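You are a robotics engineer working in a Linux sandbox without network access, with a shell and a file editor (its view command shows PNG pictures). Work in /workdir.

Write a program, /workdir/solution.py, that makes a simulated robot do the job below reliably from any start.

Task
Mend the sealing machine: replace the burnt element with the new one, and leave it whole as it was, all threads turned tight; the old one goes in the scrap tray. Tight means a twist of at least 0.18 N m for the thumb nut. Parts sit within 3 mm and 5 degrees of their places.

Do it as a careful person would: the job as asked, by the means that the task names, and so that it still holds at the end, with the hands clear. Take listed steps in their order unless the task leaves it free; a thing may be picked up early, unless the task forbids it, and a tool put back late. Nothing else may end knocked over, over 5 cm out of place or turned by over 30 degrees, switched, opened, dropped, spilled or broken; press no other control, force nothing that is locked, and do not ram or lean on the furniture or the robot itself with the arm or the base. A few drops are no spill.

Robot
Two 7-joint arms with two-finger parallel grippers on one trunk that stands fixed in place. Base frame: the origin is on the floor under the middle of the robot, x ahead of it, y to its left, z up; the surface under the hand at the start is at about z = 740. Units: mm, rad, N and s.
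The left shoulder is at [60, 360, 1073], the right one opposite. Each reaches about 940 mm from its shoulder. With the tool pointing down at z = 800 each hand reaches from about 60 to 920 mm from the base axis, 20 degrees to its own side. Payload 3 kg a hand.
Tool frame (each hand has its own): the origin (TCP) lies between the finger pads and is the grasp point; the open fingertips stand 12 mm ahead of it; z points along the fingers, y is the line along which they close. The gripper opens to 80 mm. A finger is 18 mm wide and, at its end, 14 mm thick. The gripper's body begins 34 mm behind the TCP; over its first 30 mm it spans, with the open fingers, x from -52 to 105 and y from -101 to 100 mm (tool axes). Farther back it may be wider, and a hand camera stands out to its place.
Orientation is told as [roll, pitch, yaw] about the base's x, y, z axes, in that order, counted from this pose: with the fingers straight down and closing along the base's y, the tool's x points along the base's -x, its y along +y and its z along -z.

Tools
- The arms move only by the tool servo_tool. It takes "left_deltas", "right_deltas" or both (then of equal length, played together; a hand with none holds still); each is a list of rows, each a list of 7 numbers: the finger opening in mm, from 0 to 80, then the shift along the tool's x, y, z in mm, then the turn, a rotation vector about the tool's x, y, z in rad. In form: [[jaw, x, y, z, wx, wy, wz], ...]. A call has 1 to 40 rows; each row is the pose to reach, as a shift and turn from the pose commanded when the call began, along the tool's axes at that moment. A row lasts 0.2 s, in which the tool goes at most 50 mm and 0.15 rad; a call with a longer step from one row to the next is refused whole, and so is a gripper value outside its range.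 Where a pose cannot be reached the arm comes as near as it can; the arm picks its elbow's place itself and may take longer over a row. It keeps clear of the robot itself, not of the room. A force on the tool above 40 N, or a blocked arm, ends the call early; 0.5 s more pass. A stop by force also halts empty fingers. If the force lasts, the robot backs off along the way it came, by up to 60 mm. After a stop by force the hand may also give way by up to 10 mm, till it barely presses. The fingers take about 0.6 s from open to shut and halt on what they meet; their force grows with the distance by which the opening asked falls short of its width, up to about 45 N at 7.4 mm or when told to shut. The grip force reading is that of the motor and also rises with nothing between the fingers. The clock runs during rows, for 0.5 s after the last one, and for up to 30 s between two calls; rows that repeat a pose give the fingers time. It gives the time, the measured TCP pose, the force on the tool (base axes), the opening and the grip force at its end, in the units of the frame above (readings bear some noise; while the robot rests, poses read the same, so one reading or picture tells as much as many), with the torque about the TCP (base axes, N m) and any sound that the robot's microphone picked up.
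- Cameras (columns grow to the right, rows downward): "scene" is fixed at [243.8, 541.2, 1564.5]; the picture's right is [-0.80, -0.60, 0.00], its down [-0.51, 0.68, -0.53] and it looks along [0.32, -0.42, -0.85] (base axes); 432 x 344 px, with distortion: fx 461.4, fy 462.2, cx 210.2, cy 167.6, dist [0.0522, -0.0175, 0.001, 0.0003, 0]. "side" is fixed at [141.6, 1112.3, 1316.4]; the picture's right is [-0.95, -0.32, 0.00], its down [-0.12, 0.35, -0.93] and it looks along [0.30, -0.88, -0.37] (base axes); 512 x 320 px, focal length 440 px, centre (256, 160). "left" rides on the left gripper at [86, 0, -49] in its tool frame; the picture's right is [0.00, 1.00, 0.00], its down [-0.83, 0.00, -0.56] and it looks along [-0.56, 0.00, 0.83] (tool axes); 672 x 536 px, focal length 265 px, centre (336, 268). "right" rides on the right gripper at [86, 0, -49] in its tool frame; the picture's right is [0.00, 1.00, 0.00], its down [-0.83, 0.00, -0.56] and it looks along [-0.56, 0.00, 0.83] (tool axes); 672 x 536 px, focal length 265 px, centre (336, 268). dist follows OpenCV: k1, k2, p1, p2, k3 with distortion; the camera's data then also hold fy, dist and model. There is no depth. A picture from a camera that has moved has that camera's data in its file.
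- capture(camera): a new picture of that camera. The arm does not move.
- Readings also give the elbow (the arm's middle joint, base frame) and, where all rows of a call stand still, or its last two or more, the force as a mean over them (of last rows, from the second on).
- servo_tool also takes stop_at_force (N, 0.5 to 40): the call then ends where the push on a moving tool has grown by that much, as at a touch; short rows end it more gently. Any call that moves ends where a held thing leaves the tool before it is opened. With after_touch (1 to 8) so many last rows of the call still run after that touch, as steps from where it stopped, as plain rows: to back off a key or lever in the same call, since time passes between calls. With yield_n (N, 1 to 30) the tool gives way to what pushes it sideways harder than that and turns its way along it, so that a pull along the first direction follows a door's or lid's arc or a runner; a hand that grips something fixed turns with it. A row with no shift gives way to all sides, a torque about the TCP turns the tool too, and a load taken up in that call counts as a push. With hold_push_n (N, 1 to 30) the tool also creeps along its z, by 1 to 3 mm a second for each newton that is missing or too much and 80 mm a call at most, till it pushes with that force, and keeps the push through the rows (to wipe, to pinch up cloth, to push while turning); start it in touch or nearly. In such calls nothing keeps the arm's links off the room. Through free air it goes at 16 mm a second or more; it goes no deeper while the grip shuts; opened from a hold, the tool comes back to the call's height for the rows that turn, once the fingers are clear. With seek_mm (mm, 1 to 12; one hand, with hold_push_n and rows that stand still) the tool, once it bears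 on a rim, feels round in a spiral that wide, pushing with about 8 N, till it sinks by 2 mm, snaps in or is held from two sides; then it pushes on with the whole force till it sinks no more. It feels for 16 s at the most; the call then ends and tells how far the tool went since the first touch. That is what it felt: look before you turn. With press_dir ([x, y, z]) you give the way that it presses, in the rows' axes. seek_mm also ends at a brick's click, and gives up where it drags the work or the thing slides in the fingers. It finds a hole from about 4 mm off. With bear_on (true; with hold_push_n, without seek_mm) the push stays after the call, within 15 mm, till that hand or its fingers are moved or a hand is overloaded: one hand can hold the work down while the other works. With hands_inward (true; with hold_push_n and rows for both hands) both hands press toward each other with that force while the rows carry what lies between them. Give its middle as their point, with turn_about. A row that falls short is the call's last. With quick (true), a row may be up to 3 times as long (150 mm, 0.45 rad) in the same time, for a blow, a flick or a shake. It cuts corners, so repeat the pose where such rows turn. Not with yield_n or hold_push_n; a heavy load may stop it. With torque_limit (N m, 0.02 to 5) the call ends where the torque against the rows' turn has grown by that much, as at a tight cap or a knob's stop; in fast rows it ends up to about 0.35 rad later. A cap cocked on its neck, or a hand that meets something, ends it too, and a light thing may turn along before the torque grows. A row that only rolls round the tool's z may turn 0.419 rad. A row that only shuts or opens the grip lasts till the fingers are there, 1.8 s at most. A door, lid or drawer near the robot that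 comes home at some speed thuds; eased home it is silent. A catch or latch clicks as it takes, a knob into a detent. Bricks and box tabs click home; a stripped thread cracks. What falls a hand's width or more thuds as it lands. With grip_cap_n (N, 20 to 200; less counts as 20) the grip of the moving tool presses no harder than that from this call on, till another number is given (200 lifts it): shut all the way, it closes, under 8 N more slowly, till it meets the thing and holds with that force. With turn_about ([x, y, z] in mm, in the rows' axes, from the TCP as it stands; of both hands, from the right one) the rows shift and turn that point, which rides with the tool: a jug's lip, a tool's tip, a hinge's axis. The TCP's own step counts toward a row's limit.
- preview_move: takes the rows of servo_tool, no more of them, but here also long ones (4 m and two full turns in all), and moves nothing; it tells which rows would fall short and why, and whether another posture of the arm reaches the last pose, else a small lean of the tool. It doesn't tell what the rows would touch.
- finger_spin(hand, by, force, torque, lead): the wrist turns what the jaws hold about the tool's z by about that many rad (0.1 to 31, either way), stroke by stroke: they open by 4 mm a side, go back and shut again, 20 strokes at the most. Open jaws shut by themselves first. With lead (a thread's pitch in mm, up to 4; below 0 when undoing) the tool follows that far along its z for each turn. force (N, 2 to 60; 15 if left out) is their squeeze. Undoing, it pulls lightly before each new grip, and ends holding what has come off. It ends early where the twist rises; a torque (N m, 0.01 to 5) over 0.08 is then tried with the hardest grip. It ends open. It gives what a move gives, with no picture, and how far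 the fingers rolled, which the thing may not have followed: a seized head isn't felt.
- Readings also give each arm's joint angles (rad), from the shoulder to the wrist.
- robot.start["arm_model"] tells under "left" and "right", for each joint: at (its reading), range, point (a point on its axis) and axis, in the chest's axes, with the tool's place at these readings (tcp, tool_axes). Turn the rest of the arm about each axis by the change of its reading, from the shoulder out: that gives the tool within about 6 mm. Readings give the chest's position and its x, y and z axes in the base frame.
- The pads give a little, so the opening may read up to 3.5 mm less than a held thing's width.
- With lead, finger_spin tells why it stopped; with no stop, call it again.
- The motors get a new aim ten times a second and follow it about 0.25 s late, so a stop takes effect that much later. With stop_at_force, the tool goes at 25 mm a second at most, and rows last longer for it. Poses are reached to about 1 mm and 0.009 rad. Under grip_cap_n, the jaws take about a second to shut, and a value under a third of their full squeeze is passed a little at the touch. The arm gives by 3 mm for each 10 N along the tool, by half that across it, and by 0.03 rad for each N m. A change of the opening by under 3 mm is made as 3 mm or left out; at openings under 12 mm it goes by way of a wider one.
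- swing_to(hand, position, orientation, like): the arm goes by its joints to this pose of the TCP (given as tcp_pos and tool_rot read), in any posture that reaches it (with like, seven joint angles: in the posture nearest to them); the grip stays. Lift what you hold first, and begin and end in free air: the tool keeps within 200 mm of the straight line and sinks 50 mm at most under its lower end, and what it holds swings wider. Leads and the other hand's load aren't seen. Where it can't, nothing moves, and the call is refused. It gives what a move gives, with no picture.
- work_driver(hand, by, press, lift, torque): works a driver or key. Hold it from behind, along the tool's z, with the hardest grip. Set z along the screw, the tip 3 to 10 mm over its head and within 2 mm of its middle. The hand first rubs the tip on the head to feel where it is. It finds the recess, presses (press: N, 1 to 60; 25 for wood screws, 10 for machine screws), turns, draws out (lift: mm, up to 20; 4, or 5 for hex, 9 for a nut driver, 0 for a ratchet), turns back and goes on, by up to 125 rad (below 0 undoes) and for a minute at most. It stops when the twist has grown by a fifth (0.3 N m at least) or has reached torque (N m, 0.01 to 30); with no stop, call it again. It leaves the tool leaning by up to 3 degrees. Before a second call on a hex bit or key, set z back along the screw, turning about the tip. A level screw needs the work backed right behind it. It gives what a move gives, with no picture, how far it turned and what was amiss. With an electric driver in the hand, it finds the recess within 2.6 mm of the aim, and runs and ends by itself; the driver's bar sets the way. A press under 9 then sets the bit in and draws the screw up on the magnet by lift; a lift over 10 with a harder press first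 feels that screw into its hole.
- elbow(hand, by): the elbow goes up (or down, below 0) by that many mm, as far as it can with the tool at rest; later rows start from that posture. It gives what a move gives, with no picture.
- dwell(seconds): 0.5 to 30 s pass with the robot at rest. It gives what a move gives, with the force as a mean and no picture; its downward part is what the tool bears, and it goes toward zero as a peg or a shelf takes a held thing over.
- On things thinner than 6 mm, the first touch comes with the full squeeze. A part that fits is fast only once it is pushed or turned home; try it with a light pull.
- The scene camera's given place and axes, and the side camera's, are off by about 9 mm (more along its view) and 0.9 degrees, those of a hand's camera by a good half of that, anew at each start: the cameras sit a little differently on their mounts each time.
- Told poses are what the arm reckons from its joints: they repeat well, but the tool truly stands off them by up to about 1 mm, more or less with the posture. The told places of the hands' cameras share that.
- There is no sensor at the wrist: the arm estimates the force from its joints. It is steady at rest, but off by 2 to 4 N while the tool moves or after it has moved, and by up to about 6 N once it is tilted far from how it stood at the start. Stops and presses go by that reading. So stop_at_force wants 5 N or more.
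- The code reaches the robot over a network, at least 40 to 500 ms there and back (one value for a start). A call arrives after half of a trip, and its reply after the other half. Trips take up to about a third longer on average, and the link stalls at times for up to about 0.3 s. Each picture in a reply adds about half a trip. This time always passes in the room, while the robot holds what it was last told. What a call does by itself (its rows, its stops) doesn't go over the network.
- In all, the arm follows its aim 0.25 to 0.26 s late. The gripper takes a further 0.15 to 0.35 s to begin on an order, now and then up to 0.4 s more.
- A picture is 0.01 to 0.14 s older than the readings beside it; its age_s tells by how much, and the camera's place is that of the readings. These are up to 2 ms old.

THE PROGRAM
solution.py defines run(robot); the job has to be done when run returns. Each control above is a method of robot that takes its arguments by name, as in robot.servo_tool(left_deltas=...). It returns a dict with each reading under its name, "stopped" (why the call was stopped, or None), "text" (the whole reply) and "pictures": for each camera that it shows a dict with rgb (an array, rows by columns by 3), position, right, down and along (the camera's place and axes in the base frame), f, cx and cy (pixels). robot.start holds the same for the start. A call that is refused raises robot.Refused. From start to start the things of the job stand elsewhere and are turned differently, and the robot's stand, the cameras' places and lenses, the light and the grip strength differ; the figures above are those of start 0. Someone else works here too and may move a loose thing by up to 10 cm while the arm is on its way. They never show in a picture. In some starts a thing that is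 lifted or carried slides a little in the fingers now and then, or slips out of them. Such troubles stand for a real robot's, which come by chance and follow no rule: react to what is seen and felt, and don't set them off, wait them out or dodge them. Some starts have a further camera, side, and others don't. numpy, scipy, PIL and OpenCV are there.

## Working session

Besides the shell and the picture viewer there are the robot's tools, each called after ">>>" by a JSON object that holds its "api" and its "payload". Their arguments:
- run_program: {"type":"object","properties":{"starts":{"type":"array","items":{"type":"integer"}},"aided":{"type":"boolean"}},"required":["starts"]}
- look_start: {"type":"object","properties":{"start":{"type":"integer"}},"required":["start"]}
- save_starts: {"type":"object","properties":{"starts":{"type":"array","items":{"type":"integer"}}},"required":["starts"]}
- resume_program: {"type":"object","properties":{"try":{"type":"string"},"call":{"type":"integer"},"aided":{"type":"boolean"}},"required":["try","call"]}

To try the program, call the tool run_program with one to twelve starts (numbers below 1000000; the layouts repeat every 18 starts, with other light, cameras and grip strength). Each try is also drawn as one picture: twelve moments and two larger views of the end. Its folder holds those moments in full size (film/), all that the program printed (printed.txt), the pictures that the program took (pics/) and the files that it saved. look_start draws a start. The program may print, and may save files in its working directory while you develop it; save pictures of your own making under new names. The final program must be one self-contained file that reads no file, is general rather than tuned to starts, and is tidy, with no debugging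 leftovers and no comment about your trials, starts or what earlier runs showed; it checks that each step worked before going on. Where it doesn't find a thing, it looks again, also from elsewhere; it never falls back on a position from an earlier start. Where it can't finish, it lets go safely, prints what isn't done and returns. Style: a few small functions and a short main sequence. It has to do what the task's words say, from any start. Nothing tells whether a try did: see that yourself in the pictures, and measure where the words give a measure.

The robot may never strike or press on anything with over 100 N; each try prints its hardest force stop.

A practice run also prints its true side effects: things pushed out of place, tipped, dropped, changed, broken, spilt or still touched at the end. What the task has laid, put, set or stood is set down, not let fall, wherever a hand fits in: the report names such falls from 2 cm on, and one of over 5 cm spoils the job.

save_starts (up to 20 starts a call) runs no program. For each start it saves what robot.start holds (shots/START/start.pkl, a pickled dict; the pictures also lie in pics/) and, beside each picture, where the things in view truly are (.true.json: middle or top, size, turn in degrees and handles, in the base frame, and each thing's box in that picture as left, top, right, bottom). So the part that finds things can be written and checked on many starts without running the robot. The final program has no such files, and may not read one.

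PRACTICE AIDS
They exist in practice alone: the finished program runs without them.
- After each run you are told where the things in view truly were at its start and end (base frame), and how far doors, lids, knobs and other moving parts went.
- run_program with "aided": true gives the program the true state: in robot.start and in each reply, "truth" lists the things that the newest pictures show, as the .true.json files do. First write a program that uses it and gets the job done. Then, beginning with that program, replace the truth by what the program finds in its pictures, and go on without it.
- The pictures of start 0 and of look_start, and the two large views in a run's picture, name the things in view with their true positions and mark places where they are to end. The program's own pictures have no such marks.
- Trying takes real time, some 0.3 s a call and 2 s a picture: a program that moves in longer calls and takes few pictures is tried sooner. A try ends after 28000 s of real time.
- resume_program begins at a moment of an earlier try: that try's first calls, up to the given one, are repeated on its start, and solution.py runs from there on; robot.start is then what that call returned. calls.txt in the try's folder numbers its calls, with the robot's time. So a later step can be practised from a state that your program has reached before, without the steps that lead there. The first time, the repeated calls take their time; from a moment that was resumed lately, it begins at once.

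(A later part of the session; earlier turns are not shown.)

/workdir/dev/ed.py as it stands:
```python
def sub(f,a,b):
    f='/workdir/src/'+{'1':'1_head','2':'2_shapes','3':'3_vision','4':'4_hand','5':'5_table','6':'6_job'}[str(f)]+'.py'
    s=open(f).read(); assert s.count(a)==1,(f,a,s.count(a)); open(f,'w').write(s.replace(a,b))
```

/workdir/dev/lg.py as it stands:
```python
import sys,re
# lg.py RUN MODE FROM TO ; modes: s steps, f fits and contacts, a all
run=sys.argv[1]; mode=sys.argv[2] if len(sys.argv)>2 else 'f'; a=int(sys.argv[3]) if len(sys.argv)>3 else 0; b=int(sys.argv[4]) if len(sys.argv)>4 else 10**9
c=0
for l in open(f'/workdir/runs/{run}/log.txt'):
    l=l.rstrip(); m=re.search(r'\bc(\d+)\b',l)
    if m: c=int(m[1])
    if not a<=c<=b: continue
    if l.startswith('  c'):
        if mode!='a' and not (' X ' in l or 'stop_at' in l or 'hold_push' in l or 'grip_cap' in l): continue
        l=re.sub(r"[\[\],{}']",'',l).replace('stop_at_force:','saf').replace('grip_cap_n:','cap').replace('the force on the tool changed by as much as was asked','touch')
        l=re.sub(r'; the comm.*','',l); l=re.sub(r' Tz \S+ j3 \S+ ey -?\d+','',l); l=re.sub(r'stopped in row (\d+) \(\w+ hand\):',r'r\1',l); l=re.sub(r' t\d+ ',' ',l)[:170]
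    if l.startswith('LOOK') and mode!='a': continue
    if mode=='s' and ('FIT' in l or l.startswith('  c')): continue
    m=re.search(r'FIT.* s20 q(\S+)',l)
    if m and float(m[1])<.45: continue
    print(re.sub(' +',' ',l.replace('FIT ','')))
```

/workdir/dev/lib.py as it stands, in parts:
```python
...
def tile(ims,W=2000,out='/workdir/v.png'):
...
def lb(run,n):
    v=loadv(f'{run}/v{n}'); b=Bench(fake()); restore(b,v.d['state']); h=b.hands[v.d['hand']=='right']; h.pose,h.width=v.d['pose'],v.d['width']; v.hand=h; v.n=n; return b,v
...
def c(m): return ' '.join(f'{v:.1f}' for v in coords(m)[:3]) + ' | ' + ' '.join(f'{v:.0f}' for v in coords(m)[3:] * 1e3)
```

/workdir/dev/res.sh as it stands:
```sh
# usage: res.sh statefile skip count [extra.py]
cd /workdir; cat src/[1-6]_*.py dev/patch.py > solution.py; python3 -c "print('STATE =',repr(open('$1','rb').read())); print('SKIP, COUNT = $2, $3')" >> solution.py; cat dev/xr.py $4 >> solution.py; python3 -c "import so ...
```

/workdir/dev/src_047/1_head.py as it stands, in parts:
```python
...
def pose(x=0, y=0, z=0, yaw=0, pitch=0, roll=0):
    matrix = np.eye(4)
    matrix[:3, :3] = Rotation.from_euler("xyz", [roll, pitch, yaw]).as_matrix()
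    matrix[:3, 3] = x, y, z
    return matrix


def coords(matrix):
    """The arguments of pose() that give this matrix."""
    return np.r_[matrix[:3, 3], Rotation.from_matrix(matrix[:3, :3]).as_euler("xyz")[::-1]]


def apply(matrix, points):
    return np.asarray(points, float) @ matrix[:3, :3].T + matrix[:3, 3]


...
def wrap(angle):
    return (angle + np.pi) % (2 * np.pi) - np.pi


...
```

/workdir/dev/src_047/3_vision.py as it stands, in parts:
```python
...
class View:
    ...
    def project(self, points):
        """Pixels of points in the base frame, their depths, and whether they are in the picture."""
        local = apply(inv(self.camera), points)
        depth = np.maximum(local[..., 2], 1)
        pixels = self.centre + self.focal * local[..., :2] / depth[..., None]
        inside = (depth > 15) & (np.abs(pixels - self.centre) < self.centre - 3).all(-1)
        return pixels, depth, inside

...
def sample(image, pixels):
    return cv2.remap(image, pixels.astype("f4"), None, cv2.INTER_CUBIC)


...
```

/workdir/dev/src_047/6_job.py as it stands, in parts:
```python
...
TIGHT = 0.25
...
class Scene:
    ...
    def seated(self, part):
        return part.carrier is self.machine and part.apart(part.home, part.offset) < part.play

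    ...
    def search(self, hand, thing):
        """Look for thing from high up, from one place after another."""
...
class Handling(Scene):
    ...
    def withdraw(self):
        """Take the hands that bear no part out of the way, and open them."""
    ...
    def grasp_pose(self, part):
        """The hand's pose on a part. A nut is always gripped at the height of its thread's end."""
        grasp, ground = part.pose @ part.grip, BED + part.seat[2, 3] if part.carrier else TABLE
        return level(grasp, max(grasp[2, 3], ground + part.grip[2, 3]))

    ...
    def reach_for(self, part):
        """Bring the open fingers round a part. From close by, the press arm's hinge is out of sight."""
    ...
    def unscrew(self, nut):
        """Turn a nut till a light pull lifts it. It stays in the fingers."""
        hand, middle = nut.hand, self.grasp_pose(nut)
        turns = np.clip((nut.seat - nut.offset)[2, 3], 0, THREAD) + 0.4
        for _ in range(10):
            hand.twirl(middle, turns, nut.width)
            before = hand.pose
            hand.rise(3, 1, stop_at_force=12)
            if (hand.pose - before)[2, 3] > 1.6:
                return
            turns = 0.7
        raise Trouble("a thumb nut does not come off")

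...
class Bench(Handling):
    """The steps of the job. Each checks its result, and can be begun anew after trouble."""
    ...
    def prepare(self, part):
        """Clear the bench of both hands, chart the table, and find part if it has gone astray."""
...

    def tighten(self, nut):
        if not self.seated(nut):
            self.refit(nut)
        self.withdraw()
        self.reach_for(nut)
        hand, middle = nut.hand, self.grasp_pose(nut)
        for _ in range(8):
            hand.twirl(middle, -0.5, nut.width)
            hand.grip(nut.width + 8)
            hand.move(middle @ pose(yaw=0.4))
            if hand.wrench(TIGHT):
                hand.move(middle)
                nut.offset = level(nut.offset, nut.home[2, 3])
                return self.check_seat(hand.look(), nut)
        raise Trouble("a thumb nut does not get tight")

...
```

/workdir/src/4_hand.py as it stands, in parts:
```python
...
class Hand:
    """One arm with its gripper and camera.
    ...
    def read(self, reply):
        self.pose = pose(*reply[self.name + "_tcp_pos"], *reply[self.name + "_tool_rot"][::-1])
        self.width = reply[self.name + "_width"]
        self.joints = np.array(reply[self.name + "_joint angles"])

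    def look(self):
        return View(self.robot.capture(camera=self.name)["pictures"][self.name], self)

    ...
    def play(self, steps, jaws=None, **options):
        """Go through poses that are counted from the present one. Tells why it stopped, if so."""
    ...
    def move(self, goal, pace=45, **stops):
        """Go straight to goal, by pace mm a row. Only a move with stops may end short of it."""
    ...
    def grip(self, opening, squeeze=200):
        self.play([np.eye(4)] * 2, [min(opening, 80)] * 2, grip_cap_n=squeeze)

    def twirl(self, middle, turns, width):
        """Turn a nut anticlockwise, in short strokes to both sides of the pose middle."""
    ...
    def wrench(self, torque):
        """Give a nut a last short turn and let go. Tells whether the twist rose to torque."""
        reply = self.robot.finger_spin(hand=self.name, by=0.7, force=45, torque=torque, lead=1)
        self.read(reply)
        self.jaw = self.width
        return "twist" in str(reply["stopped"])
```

>>> {"api": "resume_program", "payload": {"try": "051_start121", "call": 458, "aided": true}}

```text
start 121: the program ran to its end; ended at 2046 s after 616 calls; force stops 0; side effects: none; picture: runs/055_start121/film.png
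truly, at the start (base frame, mm): sealing machine middle [542.0, 6.0, 795.0], turned -57.0 degrees; new element middle [555.0, 320.0, 760.0], turned 11.0 degrees; tape cover middle [537.0, 26.0, 804.0], turned -57.0 degrees; clamp frame middle [537.0, 26.0, 805.0], turned -57.0 degrees; press arm middle [544.0, 15.0, 834.0], turned -57.0 degrees; thumb nut middle [473.0, 124.0, 809.0], turned -57.0 degrees; thumb nut middle [600.0, -72.0, 809.0], turned -57.0 degrees; burnt element middle [537.0, 26.0, 802.0], turned -57.0 degrees; scrap tray top [507.0, -225.0, 744.0], turned 90.0 degrees; spares rest middle [555.0, 320.0, 748.0], turned -79.0 degrees; scrap tray middle [507.0, -225.0, 752.0], turned -90.0 degrees; leaflet middle [815.0, 125.0, 873.0], turned -99.0 degrees
truly, at the end (base frame, mm): sealing machine middle [542.0, 6.0, 795.0], turned -57.0 degrees; new element middle [537.0, 26.0, 802.0], turned -57.0 degrees; tape cover middle [536.0, 26.0, 804.0], turned -57.0 degrees; clamp frame middle [537.0, 26.0, 805.0], turned -57.0 degrees; press arm middle [664.0, -353.0, 763.0], turned -154.0 degrees; thumb nut middle [473.0, 124.0, 809.0], turned 73.0 degrees; thumb nut middle [600.0, -72.0, 809.0], turned 14.0 degrees; burnt element middle [510.0, -225.0, 748.0], turned 1.0 degrees; scrap tray top [507.0, -225.0, 744.0], turned 90.0 degrees; scrap tray middle [507.0, -225.0, 752.0], turned -90.0 degrees; spares rest middle [555.0, 320.0, 748.0], turned -79.0 degrees
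15!', '0.20:0.16!', '0.25:0.18!', '0.30:0.19!'] [(17.0, 808.0, [802.0, 815.0])]
   18 ['0.05:0.01!', '0.10:0.01!', '0.15:0.11!', '0.20:0.15!', '0.25:0.19!', '0.30:0.28'] [(13.0, 808.0, [802.0, 815.0])]
   19 ['0.05:0.01!', '0.10:0.01!', '0.15:0.03!', '0.20:0.23!', '0.25:0.26!'] [(13.0, 808.0, [802.0, 815.0])]
   20 ['0.05:0.01!', '0.10:0.01!', '0.15:0.02!', '0.20:0.23!', '0.25:0.26!'] [(13.0, 808.0, [802.0, 815.0])]
   21 ['0.05:0.01!', '0.10:0.01!', '0.15:0.03!', '0.20:0.22!', '0.25:0.24!', '0.30:0.26!'] [(14.0, 808.0, [802.0, 815.0])]
   22 ['0.05:0.01!', '0.10:0.01!', '0.15:0.02!', '0.20:0.22!', '0.25:0.24!', '0.30:0.26!'] [(13.0, 808.0, [802.0, 815.0])]
   23 ['0.05:0.01!', '0.10:0.01!', '0.15:0.03!', '0.20:0.19!', '0.25:0.27!'] [(13.0, 808.0, [802.0, 815.0])]
left before [(-83.0, 809.0, [803.0, 815.0])]
   0 ['0.05:0.00!', '0.10:0.12!', '0.15:0.25!'] [(-98.0, 809.0, [803.0, 815.0])]
   1 ['0.05:0.01!', '0.10:0.28'] [(-113.0, 809.0, [803.0, 815.0])]
   2 ['0.05:0.21!', '0.10:0.23!', '0.15:0.29'] [(-130.0, 809.0, [803.0, 815.0])]
   3 ['0.05:0.00!', '0.10:0.04!', '0.15:0.28'] [(-143.0, 809.0, [803.0, 815.0])]
   4 ['0.05:0.00!', '0.10:0.02!', '0.15:0.28'] [(-159.0, 809.0, [803.0, 815.0])]
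   5 ['0.05:0.01!', '0.10:0.03!', '0.15:0.29'] [(-173.0, 809.0, [803.0, 815.0])]
   6 ['0.05:0.01!', '0.10:0.02!', '0.15:0.28'] [(171.0, 809.0, [803.0, 815.0])]
   7 ['0.05:0.00!', '0.10:0.19!', '0.15:0.26!'] [(159.0, 809.0, [803.0, 815.0])]
   8 ['0.05:0.00!', '0.10:0.02!', '0.15:0.20!', '0.20:0.27'] [(144.0, 809.0, [803.0, 815.0])]
   9 ['0.05:0.01!', '0.10:0.03!', '0.15:0.05!', '0.20:0.28'] [(129.0, 809.0, [803.0, 815.0])]
   10 ['0.05:0.00!', '0.10:0.01!', '0.15:0.07!', '0.20:0.11!', '0.25:0.28'] [(113.0, 809.0, [803.0, 815.0])]
   11 ['0.05:0.01!', '0.10:0.03!', '0.15:0.03!', '0.20:0.05!', '0.25:0.19!', '0.30:0.28'] [(100.0, 809.0, [803.0, 815.0])]
   12 ['0.05:0.00!', '0.10:0.01!', '0.15:0.00!', '0.20:0.28'] [(91.0, 809.0, [803.0, 815.0])]
   13 ['0.05:0.00!', '0.10:-0.00!', '0.15:-0.00!', '0.20:-0.00!', '0.25:0.28'] [(73.0, 809.0, [803.0, 815.0])]
   14 ['0.05:0.01!', '0.10:0.02!', '0.15:0.02!', '0.20:0.21!', '0.25:0.25!'] [(73.0, 809.0, [803.0, 815.0])]
   15 ['0.05:0.01!', '0.10:0.02!', '0.15:0.03!', '0.20:0.26!'] [(73.0, 809.0, [803.0, 815.0])]
   16 ['0.05:0.01!', '0.10:0.01!', '0.15:0.02!', '0.20:0.25!', '0.25:0.26!'] [(73.0, 809.0, [803.0, 815.0])]
   17 ['0.05:0.01!', '0.10:0.01!', '0.15:0.01!', '0.20:0.02!', '0.25:0.26!'] [(73.0, 809.0, [803.0, 815.0])]
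```

```bash
cd /workdir; head -30 runs/055_start121/printed.txt
```

```text
right before [(-80.0, 809.0, [803.0, 815.0])]
   0 ['0.05:0.05!', '0.10:0.30'] [(-97.0, 809.0, [803.0, 815.0])]
   1 ['0.05:0.02!', '0.10:0.28'] [(-113.0, 809.0, [803.0, 815.0])]
   2 ['0.05:0.05!', '0.10:0.28'] [(-129.0, 809.0, [803.0, 815.0])]
   3 ['0.05:0.03!', '0.10:0.28'] [(-144.0, 809.0, [803.0, 815.0])]
   4 ['0.05:0.08!', '0.10:0.30'] [(-162.0, 809.0, [803.0, 815.0])]
   5 ['0.05:0.07!', '0.10:0.12!', '0.15:0.28'] [(-178.0, 809.0, [803.0, 815.0])]
   6 ['0.05:0.26!'] [(167.0, 809.0, [803.0, 815.0])]
   7 ['0.05:0.27'] [(151.0, 809.0, [803.0, 815.0])]
   8 ['0.05:0.17!', '0.10:0.29!'] [(134.0, 809.0, [803.0, 815.0])]
   9 ['0.05:0.09!', '0.10:0.28'] [(118.0, 809.0, [803.0, 815.0])]
   10 ['0.05:0.28'] [(102.0, 809.0, [803.0, 815.0])]
   11 ['0.05:0.03!', '0.10:0.08!', '0.15:0.28'] [(86.0, 809.0, [803.0, 815.0])]
   12 ['0.05:0.01!', '0.10:0.13!', '0.15:0.28'] [(70.0, 809.0, [803.0, 815.0])]
   13 ['0.05:0.00!', '0.10:0.03!', '0.15:0.29'] [(54.0, 809.0, [803.0, 815.0])]
   14 ['0.05:0.00!', '0.10:0.02!', '0.15:0.28!'] [(39.0, 809.0, [803.0, 815.0])]
   15 ['0.05:0.00!', '0.10:0.01!', '0.15:0.02!', '0.20:0.08!', '0.25:0.11!', '0.30:0.28'] [(23.0, 808.0, [802.0, 815.0])]
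   16 ['0.05:0.01!', '0.10:0.02!', '0.15:0.04!', '0.20:0.04!', '0.25:0.10!', '0.30:0.19!'] [(17.0, 808.0, [802.0, 815.0])]
   17 ['0.05:0.01!', '0.10:0.02!', '0.15:0.15!', '0.20:0.16!', '0.25:0.18!', '0.30:0.19!'] [(17.0, 808.0, [802.0, 815.0])]
   18 ['0.05:0.01!', '0.10:0.01!', '0.15:0.11!', '0.20:0.15!', '0.25:0.19!', '0.30:0.28'] [(13.0, 808.0, [802.0, 815.0])]
   19 ['0.05:0.01!', '0.10:0.01!', '0.15:0.03!', '0.20:0.23!', '0.25:0.26!'] [(13.0, 808.0, [802.0, 815.0])]
   20 ['0.05:0.01!', '0.10:0.01!', '0.15:0.02!', '0.20:0.23!', '0.25:0.26!'] [(13.0, 808.0, [802.0, 815.0])]
   21 ['0.05:0.01!', '0.10:0.01!', '0.15:0.03!', '0.20:0.22!', '0.25:0.24!', '0.30:0.26!'] [(14.0, 808.0, [802.0, 815.0])]
   22 ['0.05:0.01!', '0.10:0.01!', '0.15:0.02!', '0.20:0.22!', '0.25:0.24!', '0.30:0.26!'] [(13.0, 808.0, [802.0, 815.0])]
   23 ['0.05:0.01!', '0.10:0.01!', '0.15:0.03!', '0.20:0.19!', '0.25:0.27!'] [(13.0, 808.0, [802.0, 815.0])]
left before [(-83.0, 809.0, [803.0, 815.0])]
   0 ['0.05:0.00!', '0.10:0.12!', '0.15:0.25!'] [(-98.0, 809.0, [803.0, 815.0])]
   1 ['0.05:0.01!', '0.10:0.28'] [(-113.0, 809.0, [803.0, 815.0])]
   2 ['0.05:0.21!', '0.10:0.23!', '0.15:0.29'] [(-130.0, 809.0, [803.0, 815.0])]
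   3 ['0.05:0.00!', '0.10:0.04!', '0.15:0.28'] [(-143.0, 809.0, [803.0, 815.0])]
```

```bash
cd /workdir; python3 dev/lg.py 051_start121 s | grep "^== \(refit\|tighten\|park\|scrap\)"; cat > dev/xt.py <<'E'

def _yaw(h):
    h.look(); return [(t['yaw'], t['centre'][2]) for t in _st['truth'] if t['name'] == 'thumb nut' and 'centre' in t and norm(np.array(t['centre'][:2]) - h.pose[:2, 3]) < 20]
def _down(self, nut):
    h, mid = nut.hand, self.grasp_pose(nut)
    h.grip(33); print(h.name, 'set on', _yaw(h))
    h.twirl(mid, -4.7, nut.width); h.grip(33); print('  after 4.7', _yaw(h))
    for k in range(34):
        h.grip(33); h.move(mid @ pose(yaw=.15)); h.grip(0); y0 = coords(h.pose)[3]; got = []
        lim = [.04, .08, .12, .16, .2, .25, .3, .4] if k > 12 else [2]
        while lim and wrap(y0 - coords(h.pose)[3]) < .25:
            left = .3 - wrap(y0 - coords(h.pose)[3])
            t0 = -h.tz
            s = h.play([pose(yaw=-a) for a in np.arange(.03, left + .01, .03)], torque_limit=lim[0])
            got.append('%+.2f+%.2f:%.2f%s' % (-t0, lim.pop(0), wrap(y0 - coords(h.pose)[3]), '!' if s else ''))
            if not s: break
            h.grip(33); h.grip(0)
        print('  ', k, ' '.join(got[-3:]), _yaw(h))
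    for k in range(2): h.twirl(mid, -.5, nut.width); h.grip(33); print('  hard', _yaw(h))
    nut.offset = nut.home
_rd = Hand.read
def _read(self, r): _rd(self, r); self.tz = r[self.name + '_wrist_torque'][2]
Hand.read = _read
Bench.run_down = _down
E
sh dev/res.sh runs/051_start121/s342.pkl 9 2 dev/xt.py; ls runs/051_start121/s*.pkl
```

```text
== park press arm c34 t100 cpu59
== park thumb nut c67 t168 cpu65
== park thumb nut c112 t336 cpu69
== park clamp frame c152 t495 cpu73
== park tape cover c184 t552 cpu77
== scrap burnt element c217 t608 cpu81
== refit new element c252 t668 cpu86
== refit tape cover c292 t736 cpu91
== refit clamp frame c327 t796 cpu95
== refit thumb nut c363 t861 cpu100
== refit thumb nut c409 t1013 cpu103
== tighten thumb nut c458 t1165 cpu107
== tighten thumb nut c485 t1240 cpu109
== refit press arm c506 t1292 cpu111
runs/051_start121/s112.pkl
runs/051_start121/s152.pkl
runs/051_start121/s184.pkl
runs/051_start121/s217.pkl
runs/051_start121/s252.pkl
runs/051_start121/s292.pkl
runs/051_start121/s327.pkl
runs/051_start121/s34.pkl
runs/051_start121/s363.pkl
runs/051_start121/s409.pkl
runs/051_start121/s458.pkl
runs/051_start121/s485.pkl
runs/051_start121/s506.pkl
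runs/051_start121/s67.pklTraceback (most recent call last):
  File "<string>", line 1, in <module>
    print('STATE =',repr(open('runs/051_start121/s342.pkl','rb').read())); print('SKIP, COUNT = 9, 2')
                         ~~~~^^^^^^^^^^^^^^^^^^^^^^^^^^^^^^^^^^^
FileNotFoundError: [Errno 2] No such file or directory: 'runs/051_start121/s342.pkl'
```

```bash
cd /workdir; echo "Bench.check_seat = lambda *a: None" >> dev/xt.py; sh dev/res.sh runs/051_start121/s327.pkl 9 2 dev/xt.py
```

```text
(no output)
```

>>> {"api": "resume_program", "payload": {"try": "051_start121", "call": 327, "aided": true}}

```text
start 121: the program ran to its end; ended at 2143 s after 915 calls; force stops 0; side effects: none; picture: runs/056_start121/film.png
truly, at the start (base frame, mm): sealing machine middle [542.0, 6.0, 795.0], turned -57.0 degrees; new element middle [555.0, 320.0, 760.0], turned 11.0 degrees; tape cover middle [537.0, 26.0, 804.0], turned -57.0 degrees; clamp frame middle [537.0, 26.0, 805.0], turned -57.0 degrees; press arm middle [544.0, 15.0, 834.0], turned -57.0 degrees; thumb nut middle [473.0, 124.0, 809.0], turned -57.0 degrees; thumb nut middle [600.0, -72.0, 809.0], turned -57.0 degrees; burnt element middle [537.0, 26.0, 802.0], turned -57.0 degrees; scrap tray top [507.0, -225.0, 744.0], turned 90.0 degrees; spares rest middle [555.0, 320.0, 748.0], turned -79.0 degrees; scrap tray middle [507.0, -225.0, 752.0], turned -90.0 degrees; leaflet middle [815.0, 125.0, 873.0], turned -99.0 degrees
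truly, at the end (base frame, mm): sealing machine middle [542.0, 6.0, 795.0], turned -57.0 degrees; new element middle [537.0, 26.0, 802.0], turned -57.0 degrees; tape cover middle [537.0, 26.0, 804.0], turned -57.0 degrees; clamp frame middle [449.0, 615.0, 745.0], turned -83.0 degrees; press arm middle [664.0, -353.0, 763.0], turned -154.0 degrees; thumb nut middle [472.0, 124.0, 809.0], turned 83.0 degrees; thumb nut middle [600.0, -72.0, 809.0], turned 75.0 degrees; burnt element middle [510.0, -225.0, 748.0], turned 1.0 degrees; scrap tray top [507.0, -225.0, 744.0], turned 90.0 degrees; scrap tray middle [507.0, -225.0, 752.0], turned -90.0 degrees; spares rest middle [555.0, 320.0, 748.0], turned -79.0 degrees
! +0.17+0.30:0.22! +0.16+0.40:0.30 [(82.0, 809.0)]
   27 +0.00+0.25:0.07! -0.04+0.30:0.10! +0.00+0.40:0.12! [(82.0, 809.0)]
   28 +0.06+0.25:0.06! +0.16+0.30:0.09! +0.08+0.40:0.12! [(82.0, 809.0)]
   29 +0.20+0.25:0.08! +0.19+0.30:0.10! +0.29+0.40:0.16! [(82.0, 809.0)]
   30 +0.02+0.25:0.08! +0.01+0.30:0.09! +0.00+0.40:0.12! [(82.0, 809.0)]
   31 +0.08+0.25:0.08! +0.16+0.30:0.10! +0.16+0.40:0.13! [(82.0, 809.0)]
   32 +0.08+0.25:0.08! +0.10+0.30:0.10! +0.14+0.40:0.12! [(82.0, 809.0)]
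   33 +0.17+0.25:0.10! +0.15+0.30:0.10! +0.15+0.40:0.14! [(82.0, 809.0)]
  hard [(83.0, 809.0)]
  hard [(83.0, 809.0)]
right set on [(77.0, 815.0)]
  after 4.7 [(171.0, 810.0)]
   0 +0.05+2.00:0.30 [(154.0, 810.0)]
   1 +0.01+2.00:0.29 [(137.0, 810.0)]
   2 +0.05+2.00:0.30 [(120.0, 810.0)]
   3 +0.07+2.00:0.30 [(102.0, 810.0)]
   4 -0.07+2.00:0.30 [(84.0, 810.0)]
   5 -0.05+2.00:0.30 [(67.0, 810.0)]
   6 -0.04+2.00:0.29 [(51.0, 810.0)]
   7 +0.03+2.00:0.29 [(33.0, 810.0)]
   8 +0.01+2.00:0.30 [(16.0, 809.0)]
   9 +0.10+2.00:0.29 [(-1.0, 809.0)]
   10 +0.03+2.00:0.30 [(-19.0, 809.0)]
   11 -0.02+2.00:0.30 [(-36.0, 809.0)]
   12 +0.06+2.00:0.30 [(-52.0, 809.0)]
   13 +0.00+0.04:0.03! +0.02+0.08:0.30 [(-69.0, 809.0)]
   14 -0.12+0.04:0.02! -0.07+0.08:0.29 [(-86.0, 809.0)]
   15 -0.08+0.04:0.30 [(-103.0, 809.0)]
   16 -0.06+0.04:0.08! -0.05+0.08:0.29 [(-119.0, 809.0)]
   17 -0.03+0.04:0.06! +0.00+0.08:0.30 [(-137.0, 809.0)]
   18 +0.04+0.04:0.05! +0.07+0.08:0.28 [(-153.0, 809.0)]
   19 +0.01+0.04:0.30 [(-170.0, 809.0)]
   20 -0.06+0.04:0.03! -0.10+0.08:0.21! -0.02+0.12:0.29 [(173.0, 809.0)]
   21 -0.02+0.04:0.03! -0.02+0.08:0.30 [(156.0, 809.0)]
   22 -0.09+0.04:0.07! -0.05+0.08:0.31 [(139.0, 809.0)]
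   23 -0.04+0.04:0.30 [(122.0, 809.0)]
   24 +0.03+0.04:0.14! +0.04+0.08:0.28 [(105.0, 809.0)]
   25 -0.02+0.08:0.09! +0.01+0.12:0.25! -0.02+0.16:0.29! [(88.0, 809.0)]
   26 -0.05+0.25:0.13! -0.05+0.30:0.24! -0.06+0.40:0.27! [(75.0, 809.0)]
   27 +0.00+0.25:0.21! +0.01+0.30:0.24! +0.03+0.40:0.27 [(75.0, 809.0)]
   28 -0.15+0.25:0.22! -0.12+0.30:0.24! -0.01+0.40:0.29 [(75.0, 809.0)]
   29 -0.08+0.25:0.18! -0.03+0.30:0.22! -0.02+0.40:0.27 [(75.0, 809.0)]
   30 -0.03+0.25:0.22! -0.07+0.30:0.24! -0.12+0.40:0.26! [(75.0, 809.0)]
   31 +0.04+0.25:0.22! +0.03+0.30:0.24! -0.03+0.40:0.27! [(75.0, 809.0)]
   32 +0.00+0.25:0.21! +0.02+0.30:0.24! +0.02+0.40:0.27! [(75.0, 809.0)]
   33 +0.05+0.25:0.20! +0.04+0.30:0.23! +0.02+0.40:0.27! [(75.0, 809.0)]
  hard [(75.0, 809.0)]
  hard [(75.0, 809.0)]
```

```bash
cd /workdir; head -31 runs/056_start121/printed.txt
```

```text
left set on [(82.0, 815.0)]
  after 4.7 [(171.0, 810.0)]
   0 +0.14+2.00:0.30 [(154.0, 810.0)]
   1 +0.11+2.00:0.30 [(137.0, 810.0)]
   2 +0.17+2.00:0.30 [(120.0, 810.0)]
   3 +0.13+2.00:0.30 [(103.0, 810.0)]
   4 +0.23+2.00:0.30 [(86.0, 810.0)]
   5 +0.01+2.00:0.30 [(69.0, 810.0)]
   6 +0.06+2.00:0.29 [(52.0, 810.0)]
   7 +0.13+2.00:0.30 [(34.0, 809.0)]
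   8 +0.18+2.00:0.30 [(17.0, 809.0)]
   9 +0.08+2.00:0.30 [(0.0, 809.0)]
   10 +0.18+2.00:0.29 [(-17.0, 809.0)]
   11 +0.11+2.00:0.30 [(-34.0, 809.0)]
   12 +0.19+2.00:0.30 [(-52.0, 809.0)]
   13 +0.18+0.04:0.02! +0.28+0.08:0.29 [(-68.0, 809.0)]
   14 +0.00+0.04:0.11! +0.05+0.08:0.16! +0.19+0.12:0.28 [(-84.0, 809.0)]
   15 +0.10+0.04:0.19! +0.16+0.08:0.29! [(-100.0, 809.0)]
   16 +0.14+0.04:0.04! +0.14+0.08:0.31 [(-118.0, 809.0)]
   17 +0.16+0.04:0.29 [(-135.0, 809.0)]
   18 +0.17+0.04:0.08! +0.19+0.08:0.29 [(-152.0, 809.0)]
   19 +0.20+0.04:0.17! +0.29+0.08:0.29 [(-169.0, 809.0)]
   20 +0.24+0.04:0.30 [(174.0, 809.0)]
   21 +0.09+0.04:0.12! +0.15+0.08:0.17! +0.19+0.12:0.29 [(157.0, 809.0)]
   22 +0.27+0.04:0.30 [(140.0, 809.0)]
   23 +0.06+0.04:0.22! +0.10+0.08:0.28 [(125.0, 809.0)]
   24 +0.10+0.04:0.17! +0.14+0.08:0.28 [(108.0, 809.0)]
   25 +0.12+0.04:0.01! +0.13+0.08:0.30! [(97.0, 809.0)]
   26 +0.16+0.25:0.21! +0.17+0.30:0.22! +0.16+0.40:0.30 [(82.0, 809.0)]
   27 +0.00+0.25:0.07! -0.04+0.30:0.10! +0.00+0.40:0.12! [(82.0, 809.0)]
   28 +0.06+0.25:0.06! +0.16+0.30:0.09! +0.08+0.40:0.12! [(82.0, 809.0)]
```

```bash
cd /workdir; sed -i 's/if k > 12 else/if k > 18 else/' dev/xt.py; sh dev/res.sh runs/051_start121/s363.pkl 9 2 dev/xt.py
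```

```text
(no output)
```

>>> {"api": "resume_program", "payload": {"try": "051_start121", "call": 363, "aided": true}}

```text
start 121: the program ran to its end; ended at 2133 s after 843 calls; force stops 0; side effects: none; picture: runs/057_start121/film.png
truly, at the start (base frame, mm): sealing machine middle [542.0, 6.0, 795.0], turned -57.0 degrees; new element middle [555.0, 320.0, 760.0], turned 11.0 degrees; tape cover middle [537.0, 26.0, 804.0], turned -57.0 degrees; clamp frame middle [537.0, 26.0, 805.0], turned -57.0 degrees; press arm middle [544.0, 15.0, 834.0], turned -57.0 degrees; thumb nut middle [473.0, 124.0, 809.0], turned -57.0 degrees; thumb nut middle [600.0, -72.0, 809.0], turned -57.0 degrees; burnt element middle [537.0, 26.0, 802.0], turned -57.0 degrees; scrap tray top [507.0, -225.0, 744.0], turned 90.0 degrees; spares rest middle [555.0, 320.0, 748.0], turned -79.0 degrees; scrap tray middle [507.0, -225.0, 752.0], turned -90.0 degrees; leaflet middle [815.0, 125.0, 873.0], turned -99.0 degrees
truly, at the end (base frame, mm): sealing machine middle [540.0, 7.0, 795.0], turned -57.0 degrees; new element middle [534.0, 27.0, 802.0], turned -57.0 degrees; tape cover middle [540.0, 18.0, 804.0], turned -57.0 degrees; clamp frame middle [534.0, 26.0, 806.0], turned -57.0 degrees; press arm middle [664.0, -353.0, 763.0], turned -154.0 degrees; thumb nut middle [470.0, 125.0, 808.0], turned 107.0 degrees; thumb nut middle [598.0, -71.0, 812.0], turned 80.0 degrees; burnt element middle [510.0, -225.0, 748.0], turned 1.0 degrees; scrap tray top [507.0, -225.0, 744.0], turned 90.0 degrees; scrap tray middle [507.0, -225.0, 752.0], turned -90.0 degrees; spares rest middle [555.0, 320.0, 748.0], turned -79.0 degrees
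8:0.10! +0.14+0.12:0.31 [(83.0, 809.0)]
   27 -0.01+0.04:0.02! +0.04+0.08:0.29 [(67.0, 809.0)]
   28 +0.12+0.04:0.04! +0.13+0.08:0.30 [(50.0, 809.0)]
   29 +0.12+0.04:0.04! +0.09+0.08:0.10! +0.17+0.12:0.30 [(33.0, 808.0)]
   30 +0.04+0.04:0.01! +0.10+0.08:0.04! +0.11+0.12:0.29 [(16.0, 808.0)]
   31 +0.08+0.04:0.03! +0.11+0.08:0.07! +0.07+0.12:0.29! [(-1.0, 808.0)]
   32 +0.23+0.04:0.01! +0.17+0.08:0.28 [(-17.0, 808.0)]
   33 +0.19+0.04:0.02! +0.22+0.08:0.29 [(-33.0, 808.0)]
  hard [(137.0, 808.0)]
  hard [(105.0, 808.0)]
right set on [(77.0, 815.0)]
  after 4.7 [(-96.0, 812.0)]
   0 -0.07+2.00:0.29 [(-99.0, 812.0)]
   1 -0.06+2.00:0.29 [(-102.0, 812.0)]
   2 -0.03+2.00:0.29 [(-104.0, 812.0)]
   3 +0.04+2.00:0.29 [(-106.0, 812.0)]
   4 -0.09+2.00:0.29 [(-108.0, 812.0)]
   5 +0.01+2.00:0.29 [(-110.0, 812.0)]
   6 +0.15+2.00:0.29 [(-112.0, 812.0)]
   7 +0.00+2.00:0.30 [(-116.0, 812.0)]
   8 +0.12+2.00:0.29 [(-122.0, 812.0)]
   9 +0.02+2.00:0.29 [(-126.0, 812.0)]
   10 +0.00+2.00:0.29 [(-129.0, 812.0)]
   11 -0.08+2.00:0.30 [(-132.0, 812.0)]
   12 +0.09+2.00:0.29 [(-134.0, 812.0)]
   13 +0.04+2.00:0.29 [(-136.0, 812.0)]
   14 -0.08+2.00:0.29 [(-138.0, 812.0)]
   15 +0.00+2.00:0.29 [(-140.0, 812.0)]
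   16 +0.11+2.00:0.29 [(-142.0, 812.0)]
   17 +0.11+2.00:0.29 [(-146.0, 812.0)]
   18 +0.05+2.00:0.29 [(-151.0, 812.0)]
   19 +0.03+0.25:0.04! +0.00+0.30:0.05! -0.01+0.40:0.08! [(-155.0, 812.0)]
   20 -0.01+0.25:0.06! -0.02+0.30:0.08! +0.01+0.40:0.11! [(-157.0, 812.0)]
   21 -0.06+0.25:0.06! -0.04+0.30:0.08! -0.04+0.40:0.12! [(-158.0, 812.0)]
   22 -0.03+0.25:0.08! +0.02+0.30:0.11! +0.03+0.40:0.16! [(-159.0, 812.0)]
   23 -0.03+0.25:0.11! -0.04+0.30:0.14! -0.03+0.40:0.17! [(-160.0, 812.0)]
   24 +0.00+0.25:0.11! -0.02+0.30:0.14! -0.06+0.40:0.18! [(-161.0, 812.0)]
   25 -0.08+0.25:0.12! +0.00+0.30:0.14! -0.08+0.40:0.18! [(-161.0, 812.0)]
   26 +0.08+0.25:0.12! -0.01+0.30:0.20! -0.04+0.40:0.22! [(-163.0, 812.0)]
   27 +0.13+0.25:0.14! +0.00+0.30:0.17! -0.01+0.40:0.28 [(-165.0, 812.0)]
   28 -0.10+0.25:0.21! +0.01+0.30:0.24! -0.05+0.40:0.27! [(-166.0, 812.0)]
   29 -0.03+0.20:0.22! +0.04+0.25:0.25! +0.08+0.30:0.26! [(-167.0, 812.0)]
   30 +0.03+0.16:0.24! +0.07+0.20:0.25! +0.00+0.25:0.27! [(-168.0, 812.0)]
   31 +0.01+0.16:0.02! +0.07+0.20:0.25! +0.01+0.25:0.30 [(-169.0, 812.0)]
   32 +0.02+0.16:0.05! +0.01+0.20:0.07! -0.01+0.25:0.31 [(-174.0, 812.0)]
   33 -0.04+0.20:0.07! +0.02+0.25:0.08! +0.01+0.30:0.29 [(176.0, 812.0)]
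  hard [(84.0, 812.0)]
  hard [(80.0, 812.0)]
```

```bash
cd /workdir; head -38 runs/057_start121/printed.txt; ls runs/057_start121/ | head -5;  grep -c LOOK runs/057_start121/log.txt; grep LOOK runs/057_start121/log.txt | sed -n '8,12p;44,46p'; grep LOOK runs/056_start121/log.txt | sed -n '8,12p;44,46p'
```

```text
left set on [(84.0, 815.0)]
  after 4.7 [(-176.0, 810.0)]
   0 +0.30+2.00:0.30 [(166.0, 810.0)]
   1 +0.23+2.00:0.29 [(149.0, 810.0)]
   2 +0.08+2.00:0.30 [(132.0, 810.0)]
   3 +0.24+2.00:0.30 [(114.0, 810.0)]
   4 +0.18+2.00:0.31 [(97.0, 810.0)]
   5 +0.11+2.00:0.30 [(80.0, 810.0)]
   6 +0.11+2.00:0.30 [(62.0, 810.0)]
   7 +0.04+2.00:0.30 [(45.0, 810.0)]
   8 +0.17+2.00:0.29 [(28.0, 809.0)]
   9 +0.08+2.00:0.30 [(11.0, 809.0)]
   10 +0.13+2.00:0.30 [(-6.0, 809.0)]
   11 +0.08+2.00:0.30 [(-24.0, 809.0)]
   12 +0.11+2.00:0.30 [(-41.0, 809.0)]
   13 +0.11+2.00:0.30 [(-58.0, 809.0)]
   14 +0.08+2.00:0.30 [(-76.0, 809.0)]
   15 +0.14+2.00:0.29 [(-92.0, 809.0)]
   16 +0.26+2.00:0.30 [(-110.0, 809.0)]
   17 +0.23+2.00:0.30 [(-127.0, 809.0)]
   18 +0.03+2.00:0.29 [(-143.0, 809.0)]
   19 +0.08+0.04:0.04! +0.09+0.08:0.21! +0.17+0.12:0.30 [(-161.0, 809.0)]
   20 +0.24+0.04:0.05! +0.22+0.08:0.29 [(-177.0, 809.0)]
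   21 +0.17+0.04:0.28! [(166.0, 809.0)]
   22 +0.21+0.04:0.25! [(152.0, 809.0)]
   23 +0.23+0.04:0.01! +0.14+0.08:0.30 [(134.0, 809.0)]
   24 +0.10+0.04:0.01! +0.14+0.08:0.23! +0.15+0.12:0.28 [(117.0, 809.0)]
   25 +0.10+0.04:0.02! +0.06+0.08:0.19! +0.17+0.12:0.28 [(101.0, 809.0)]
   26 +0.02+0.04:0.02! +0.07+0.08:0.10! +0.14+0.12:0.31 [(83.0, 809.0)]
   27 -0.01+0.04:0.02! +0.04+0.08:0.29 [(67.0, 809.0)]
   28 +0.12+0.04:0.04! +0.13+0.08:0.30 [(50.0, 809.0)]
   29 +0.12+0.04:0.04! +0.09+0.08:0.10! +0.17+0.12:0.30 [(33.0, 808.0)]
   30 +0.04+0.04:0.01! +0.10+0.08:0.04! +0.11+0.12:0.29 [(16.0, 808.0)]
   31 +0.08+0.04:0.03! +0.11+0.08:0.07! +0.07+0.12:0.29! [(-1.0, 808.0)]
   32 +0.23+0.04:0.01! +0.17+0.08:0.28 [(-17.0, 808.0)]
   33 +0.19+0.04:0.02! +0.22+0.08:0.29 [(-33.0, 808.0)]
  hard [(137.0, 808.0)]
  hard [(105.0, 808.0)]
calls.txt
film
film.png
log.txt
pics
93
LOOK v8 c26 left 473.6 124.1 841.5 | -1000 -2 4
LOOK v9 c31 left 473.4 124.1 823.3 | -1000 3 -5
LOOK v10 c44 left 473.4 124.5 823.9 | -1555 -2 -2
LOOK v11 c49 left 473.7 122.9 823.6 | -1150 0 2
LOOK v12 c54 left 473.2 123.8 823.4 | -1145 0 0
LOOK v44 c280 left 473.2 124.1 823.6 | -1136 2 -3
LOOK v45 c286 left 473.7 123.6 823.2 | -1554 -2 -2
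LOOK v46 c294 left 472.0 123.2 823.8 | -1552 0 0
LOOK v8 c28 left 473.2 124.2 841.9 | -1000 5 -2
LOOK v9 c35 left 474.2 124.0 823.8 | -1000 5 0
LOOK v10 c47 left 473.7 124.5 823.2 | -1553 -3 -3
LOOK v11 c52 left 473.3 124.1 824.0 | -1142 0 2
LOOK v12 c57 left 473.2 124.1 823.9 | -1154 0 0
LOOK v44 c439 left 473.2 124.6 823.3 | -986 0 0
LOOK v45 c446 left 472.7 124.2 823.5 | -1550 2 0
LOOK v46 c456 left 472.0 123.3 823.2 | -1548 -3 2
```

```bash
cd /workdir; grep -h " spin " runs/04[0-8]*/log.txt runs/051*/log.txt | sed -E 's/.* ([lr]) spin .* X fingers rolled: ([0-9.]+) strokes: ([0-9]+)(.{0,20}).*/\1 \2 \3 \4/' | awk '{k=$1" "($2>0.69?"full":($2<0.05?"0":"part"))" "$3" "$4; n[k]++} END{for(k in n) print k, n[k]}' | sort; for r in runs/046* runs/051*; do echo $r $(grep " spin " $r/log.txt | sed -E 's/.* ([lr]) spin .* X fingers rolled: ([0-9.]+) strokes: ([0-9]+)(.{0,5}).*/\1:\2\4/'); done; grep -h "grip_cap" runs/051_start121/log.txt | head -3
```

```text
l 0 2 stopped: 15
l full 1  1
l part 2 stopped: 8
r 0 2 stopped: 16
r full 1  23
r part 2 stopped: 7
runs/046_start51 r:0.698 r:0.017 stop l:0.017 stop
runs/046_start54 r:0.698 r:0.017 stop l:0.035 stop
runs/046_start55 r:0.698 r:0.14 stop l:0.017 stop
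runs/046_start56 r:0.698 r:0.017 stop l:0.367 stop
runs/046_start57 r:0.698 r:0.017 stop l:0.314 stop
runs/046_start58 r:0.698 r:0.017 stop l:0.017 stop
runs/046_start59 r:0.698 r:0.017 stop l:0.017 stop
runs/046_start60 r:0.698 r:0.192 stop l:0.017 stop
runs/046_start61 r:0.698 r:0.244 stop l:0.017 stop
runs/046_start62 r:0.698 r:0.244 stop l:0.017 stop
runs/051_start118 r:0.698 r:0.017 stop l:0.367 stop
runs/051_start119 r:0.698 r:0.017 stop l:0.017 stop
runs/051_start120 r:0.698 r:0.017 stop l:0.244 stop
runs/051_start121 r:0.698 r:0.262 stop l:0.017 stop
runs/051_start122 r:0.698 r:0.035 stop l:0.227 stop
runs/051_start123 r:0.698 r:0.017 stop l:0.017 stop
runs/051_start124 r:0.698 r:0.017 stop l:0.017 stop
runs/051_start125 r:0.698 r:0.017 stop l:0.017 stop
runs/051_start126 r:0.698 r:0.227 stop l:0.384 stop
runs/051_start127 r:0.698 r:0.017 stop l:0.698 l:0.017 stop
runs/051_start128 r:0.698 r:0.035 stop l:0.244 stop
runs/051_start129 r:0.698 r:0.227 stop l:0.297 stop
  c46 t126 r n2 {'grip_cap_n': 200} [539.9, 20.3, 836.5] [2.157, -0.001, -0.002] w 32.0 F [-0.2, -0.8, 0.0] Tz 0.11 j3 0.089 ey -227 
  c63 t163 r n2 {'grip_cap_n': 200} [670.6, -350.0, 765.5] [0.459, -0.007, 0.002] w 42.0 F [-2.5, -1.6, 0.3] Tz 0.14 j3 -0.042 ey -348 
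  c70 t176 r n2 {'grip_cap_n': 200} [386.0, -339.8, 1109.9] [-0.002, 0.0, -0.002] w 80.0 F [-1.4, -0.5, -0.7] Tz -0.09 j3 0.023 ey -364 
```

```bash
cd /workdir; python3 - <<'E'
exec(open('dev/ed.py').read())
sub(6,'''    def tighten(self, nut):
        if not self.seated(nut):''','''    def tighten(self, nut):
        """Turn a nut on till the full twist is felt twice, as the frame under it gives at first."""
        if not self.seated(nut):''')
sub(6,'''        hand, middle = nut.hand, self.grasp_pose(nut)
        for _ in range(8):
''','''        hand, middle, felt = nut.hand, self.grasp_pose(nut), 0
        for _ in range(10):
''')
sub(6,'''            if hand.wrench(TIGHT):
''','''            felt += hand.wrench(TIGHT)
            if felt == 2:
''')
E
cat > dev/xt.py <<'E'

# after both nuts are tight: does a hard stroke take them further, and what does undoing take?
_refit = Bench.refit
def _probe(self, part):
    if part is not self.arm: return _refit(self, part)
    for nut in self.nuts:
        self.withdraw(); self.prepare(nut); self.reach_for(nut); h = nut.hand; mid = self.grasp_pose(nut)
        def yaw():
            h.look(); return [t['yaw'] for t in _st['truth'] if t['name'] == 'thumb nut' and 'centre' in t and norm(np.array(t['centre'][:2]) - h.pose[:2, 3]) < 20]
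        out = [yaw()]
        for k in range(2): h.twirl(mid, -.5, nut.width); h.grip(33); out.append(yaw())
        print(h.name, 'before and after hard strokes', out)
        if h.name == 'left':
          for lim in (.14, .18, .22, .26, .3):
            h.grip(34); h.move(mid @ pose(yaw=-.1)); h.grip(0); y0 = coords(h.pose)[3]
            s = h.play([pose(yaw=0.02 * k) for k in range(1, 25)], torque_limit=lim)
            print('  undo limit', lim, 'hand turned %.3f' % wrap(coords(h.pose)[3] - y0), bool(s), yaw())
        h.grip(34); h.move(h.pose @ pose(z=30), 10)
_probe.__name__ = 'refit'; Bench.refit = _probe
E
sh dev/res.sh runs/051_start121/s458.pkl 11 3 dev/xt.py
```

```text
(no output)
```

>>> {"api": "resume_program", "payload": {"try": "051_start121", "call": 458, "aided": true}}

```text
start 121: the program ran to its end; ended at 1514 s after 163 calls; force stops 0; side effects: none; picture: runs/058_start121/film.png
truly, at the start (base frame, mm): sealing machine middle [542.0, 6.0, 795.0], turned -57.0 degrees; new element middle [555.0, 320.0, 760.0], turned 11.0 degrees; tape cover middle [537.0, 26.0, 804.0], turned -57.0 degrees; clamp frame middle [537.0, 26.0, 805.0], turned -57.0 degrees; press arm middle [544.0, 15.0, 834.0], turned -57.0 degrees; thumb nut middle [473.0, 124.0, 809.0], turned -57.0 degrees; thumb nut middle [600.0, -72.0, 809.0], turned -57.0 degrees; burnt element middle [537.0, 26.0, 802.0], turned -57.0 degrees; scrap tray top [507.0, -225.0, 744.0], turned 90.0 degrees; spares rest middle [555.0, 320.0, 748.0], turned -79.0 degrees; scrap tray middle [507.0, -225.0, 752.0], turned -90.0 degrees; leaflet middle [815.0, 125.0, 873.0], turned -99.0 degrees
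truly, at the end (base frame, mm): sealing machine middle [542.0, 6.0, 795.0], turned -57.0 degrees; new element middle [537.0, 26.0, 802.0], turned -57.0 degrees; tape cover middle [537.0, 26.0, 804.0], turned -57.0 degrees; clamp frame middle [536.0, 27.0, 805.0], turned -57.0 degrees; press arm middle [664.0, -353.0, 763.0], turned -154.0 degrees; thumb nut middle [472.0, 124.0, 809.0], turned 61.0 degrees; thumb nut middle [600.0, -72.0, 808.0], turned -5.0 degrees; burnt element middle [510.0, -225.0, 748.0], turned 1.0 degrees; scrap tray top [507.0, -225.0, 744.0], turned 90.0 degrees; scrap tray middle [507.0, -225.0, 752.0], turned -90.0 degrees; spares rest middle [555.0, 320.0, 748.0], turned -79.0 degrees
right before and after hard strokes [[-4.0], [-4.0], [-5.0]]
left before and after hard strokes [[60.0], [60.0], [60.0]]
  undo limit 0.14 hand turned 0.006 True [60.0]
  undo limit 0.18 hand turned 0.021 True [60.0]
  undo limit 0.22 hand turned 0.011 True [60.0]
  undo limit 0.26 hand turned 0.473 False [60.0]
  undo limit 0.3 hand turned 0.341 True [61.0]
```

```bash
cd /workdir; python3 dev/lg.py 051_start121 a 252 292 | grep -E "LOOK|==" ; python3 - <<'E'
exec(open('dev/lib.py').read())
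import re
L=[l for l in open('runs/051_start121/log.txt') if l.startswith('LOOK')]
ns=[int(re.search(r'v(\d+)',l)[1]) for l in L if 252<int(re.search(r' c(\d+)',l)[1])<=296]
ims=[]
for n in (ns[2],ns[-2]):
    b,v=lb('051_start121',n)
    # top-down orthophoto of the element
    for part,z in ((b.new,4.2),):
        g=np.mgrid[-30:30:.2,-125:125:.2]; P=np.dstack([g[1],g[0],0*g[0]+z]); px=v.project(apply(part.pose,P))[0]
        ims.append(sample(v.rgb,px)[...,::-1])
    ims.append(v.rgb[::-1,::-1,::-1])
tile([ims[0],ims[2],ims[1],ims[3]],W=1400)
E
```

```text
LOOK v57 c252 right 445.5 -225.4 899.9 | -3133 -2 -2
== refit new element c252 t668 cpu86
LOOK v58 c256 left 385.9 339.7 1110.0 | -4 2 -2
LOOK v59 c259 left 528.9 36.7 901.3 | -996 -5 -4
== take new element c259 t681 cpu87
LOOK v60 c263 left 551.9 315.9 899.9 | 189 -3 5
LOOK v61 c266 left 544.0 318.5 821.8 | 188 2 1
LOOK v62 c268 left 544.3 318.7 770.3 | 196 0 -3
== set_down new element c276 t711 cpu90
LOOK v63 c279 left 530.3 35.8 900.0 | -995 0 0
LOOK v64 c281 left 530.4 35.5 834.3 | -995 0 0
LOOK v65 c292 left 530.9 35.2 900.4 | -1003 -2 2
== refit tape cover c292 t736 cpu91
```

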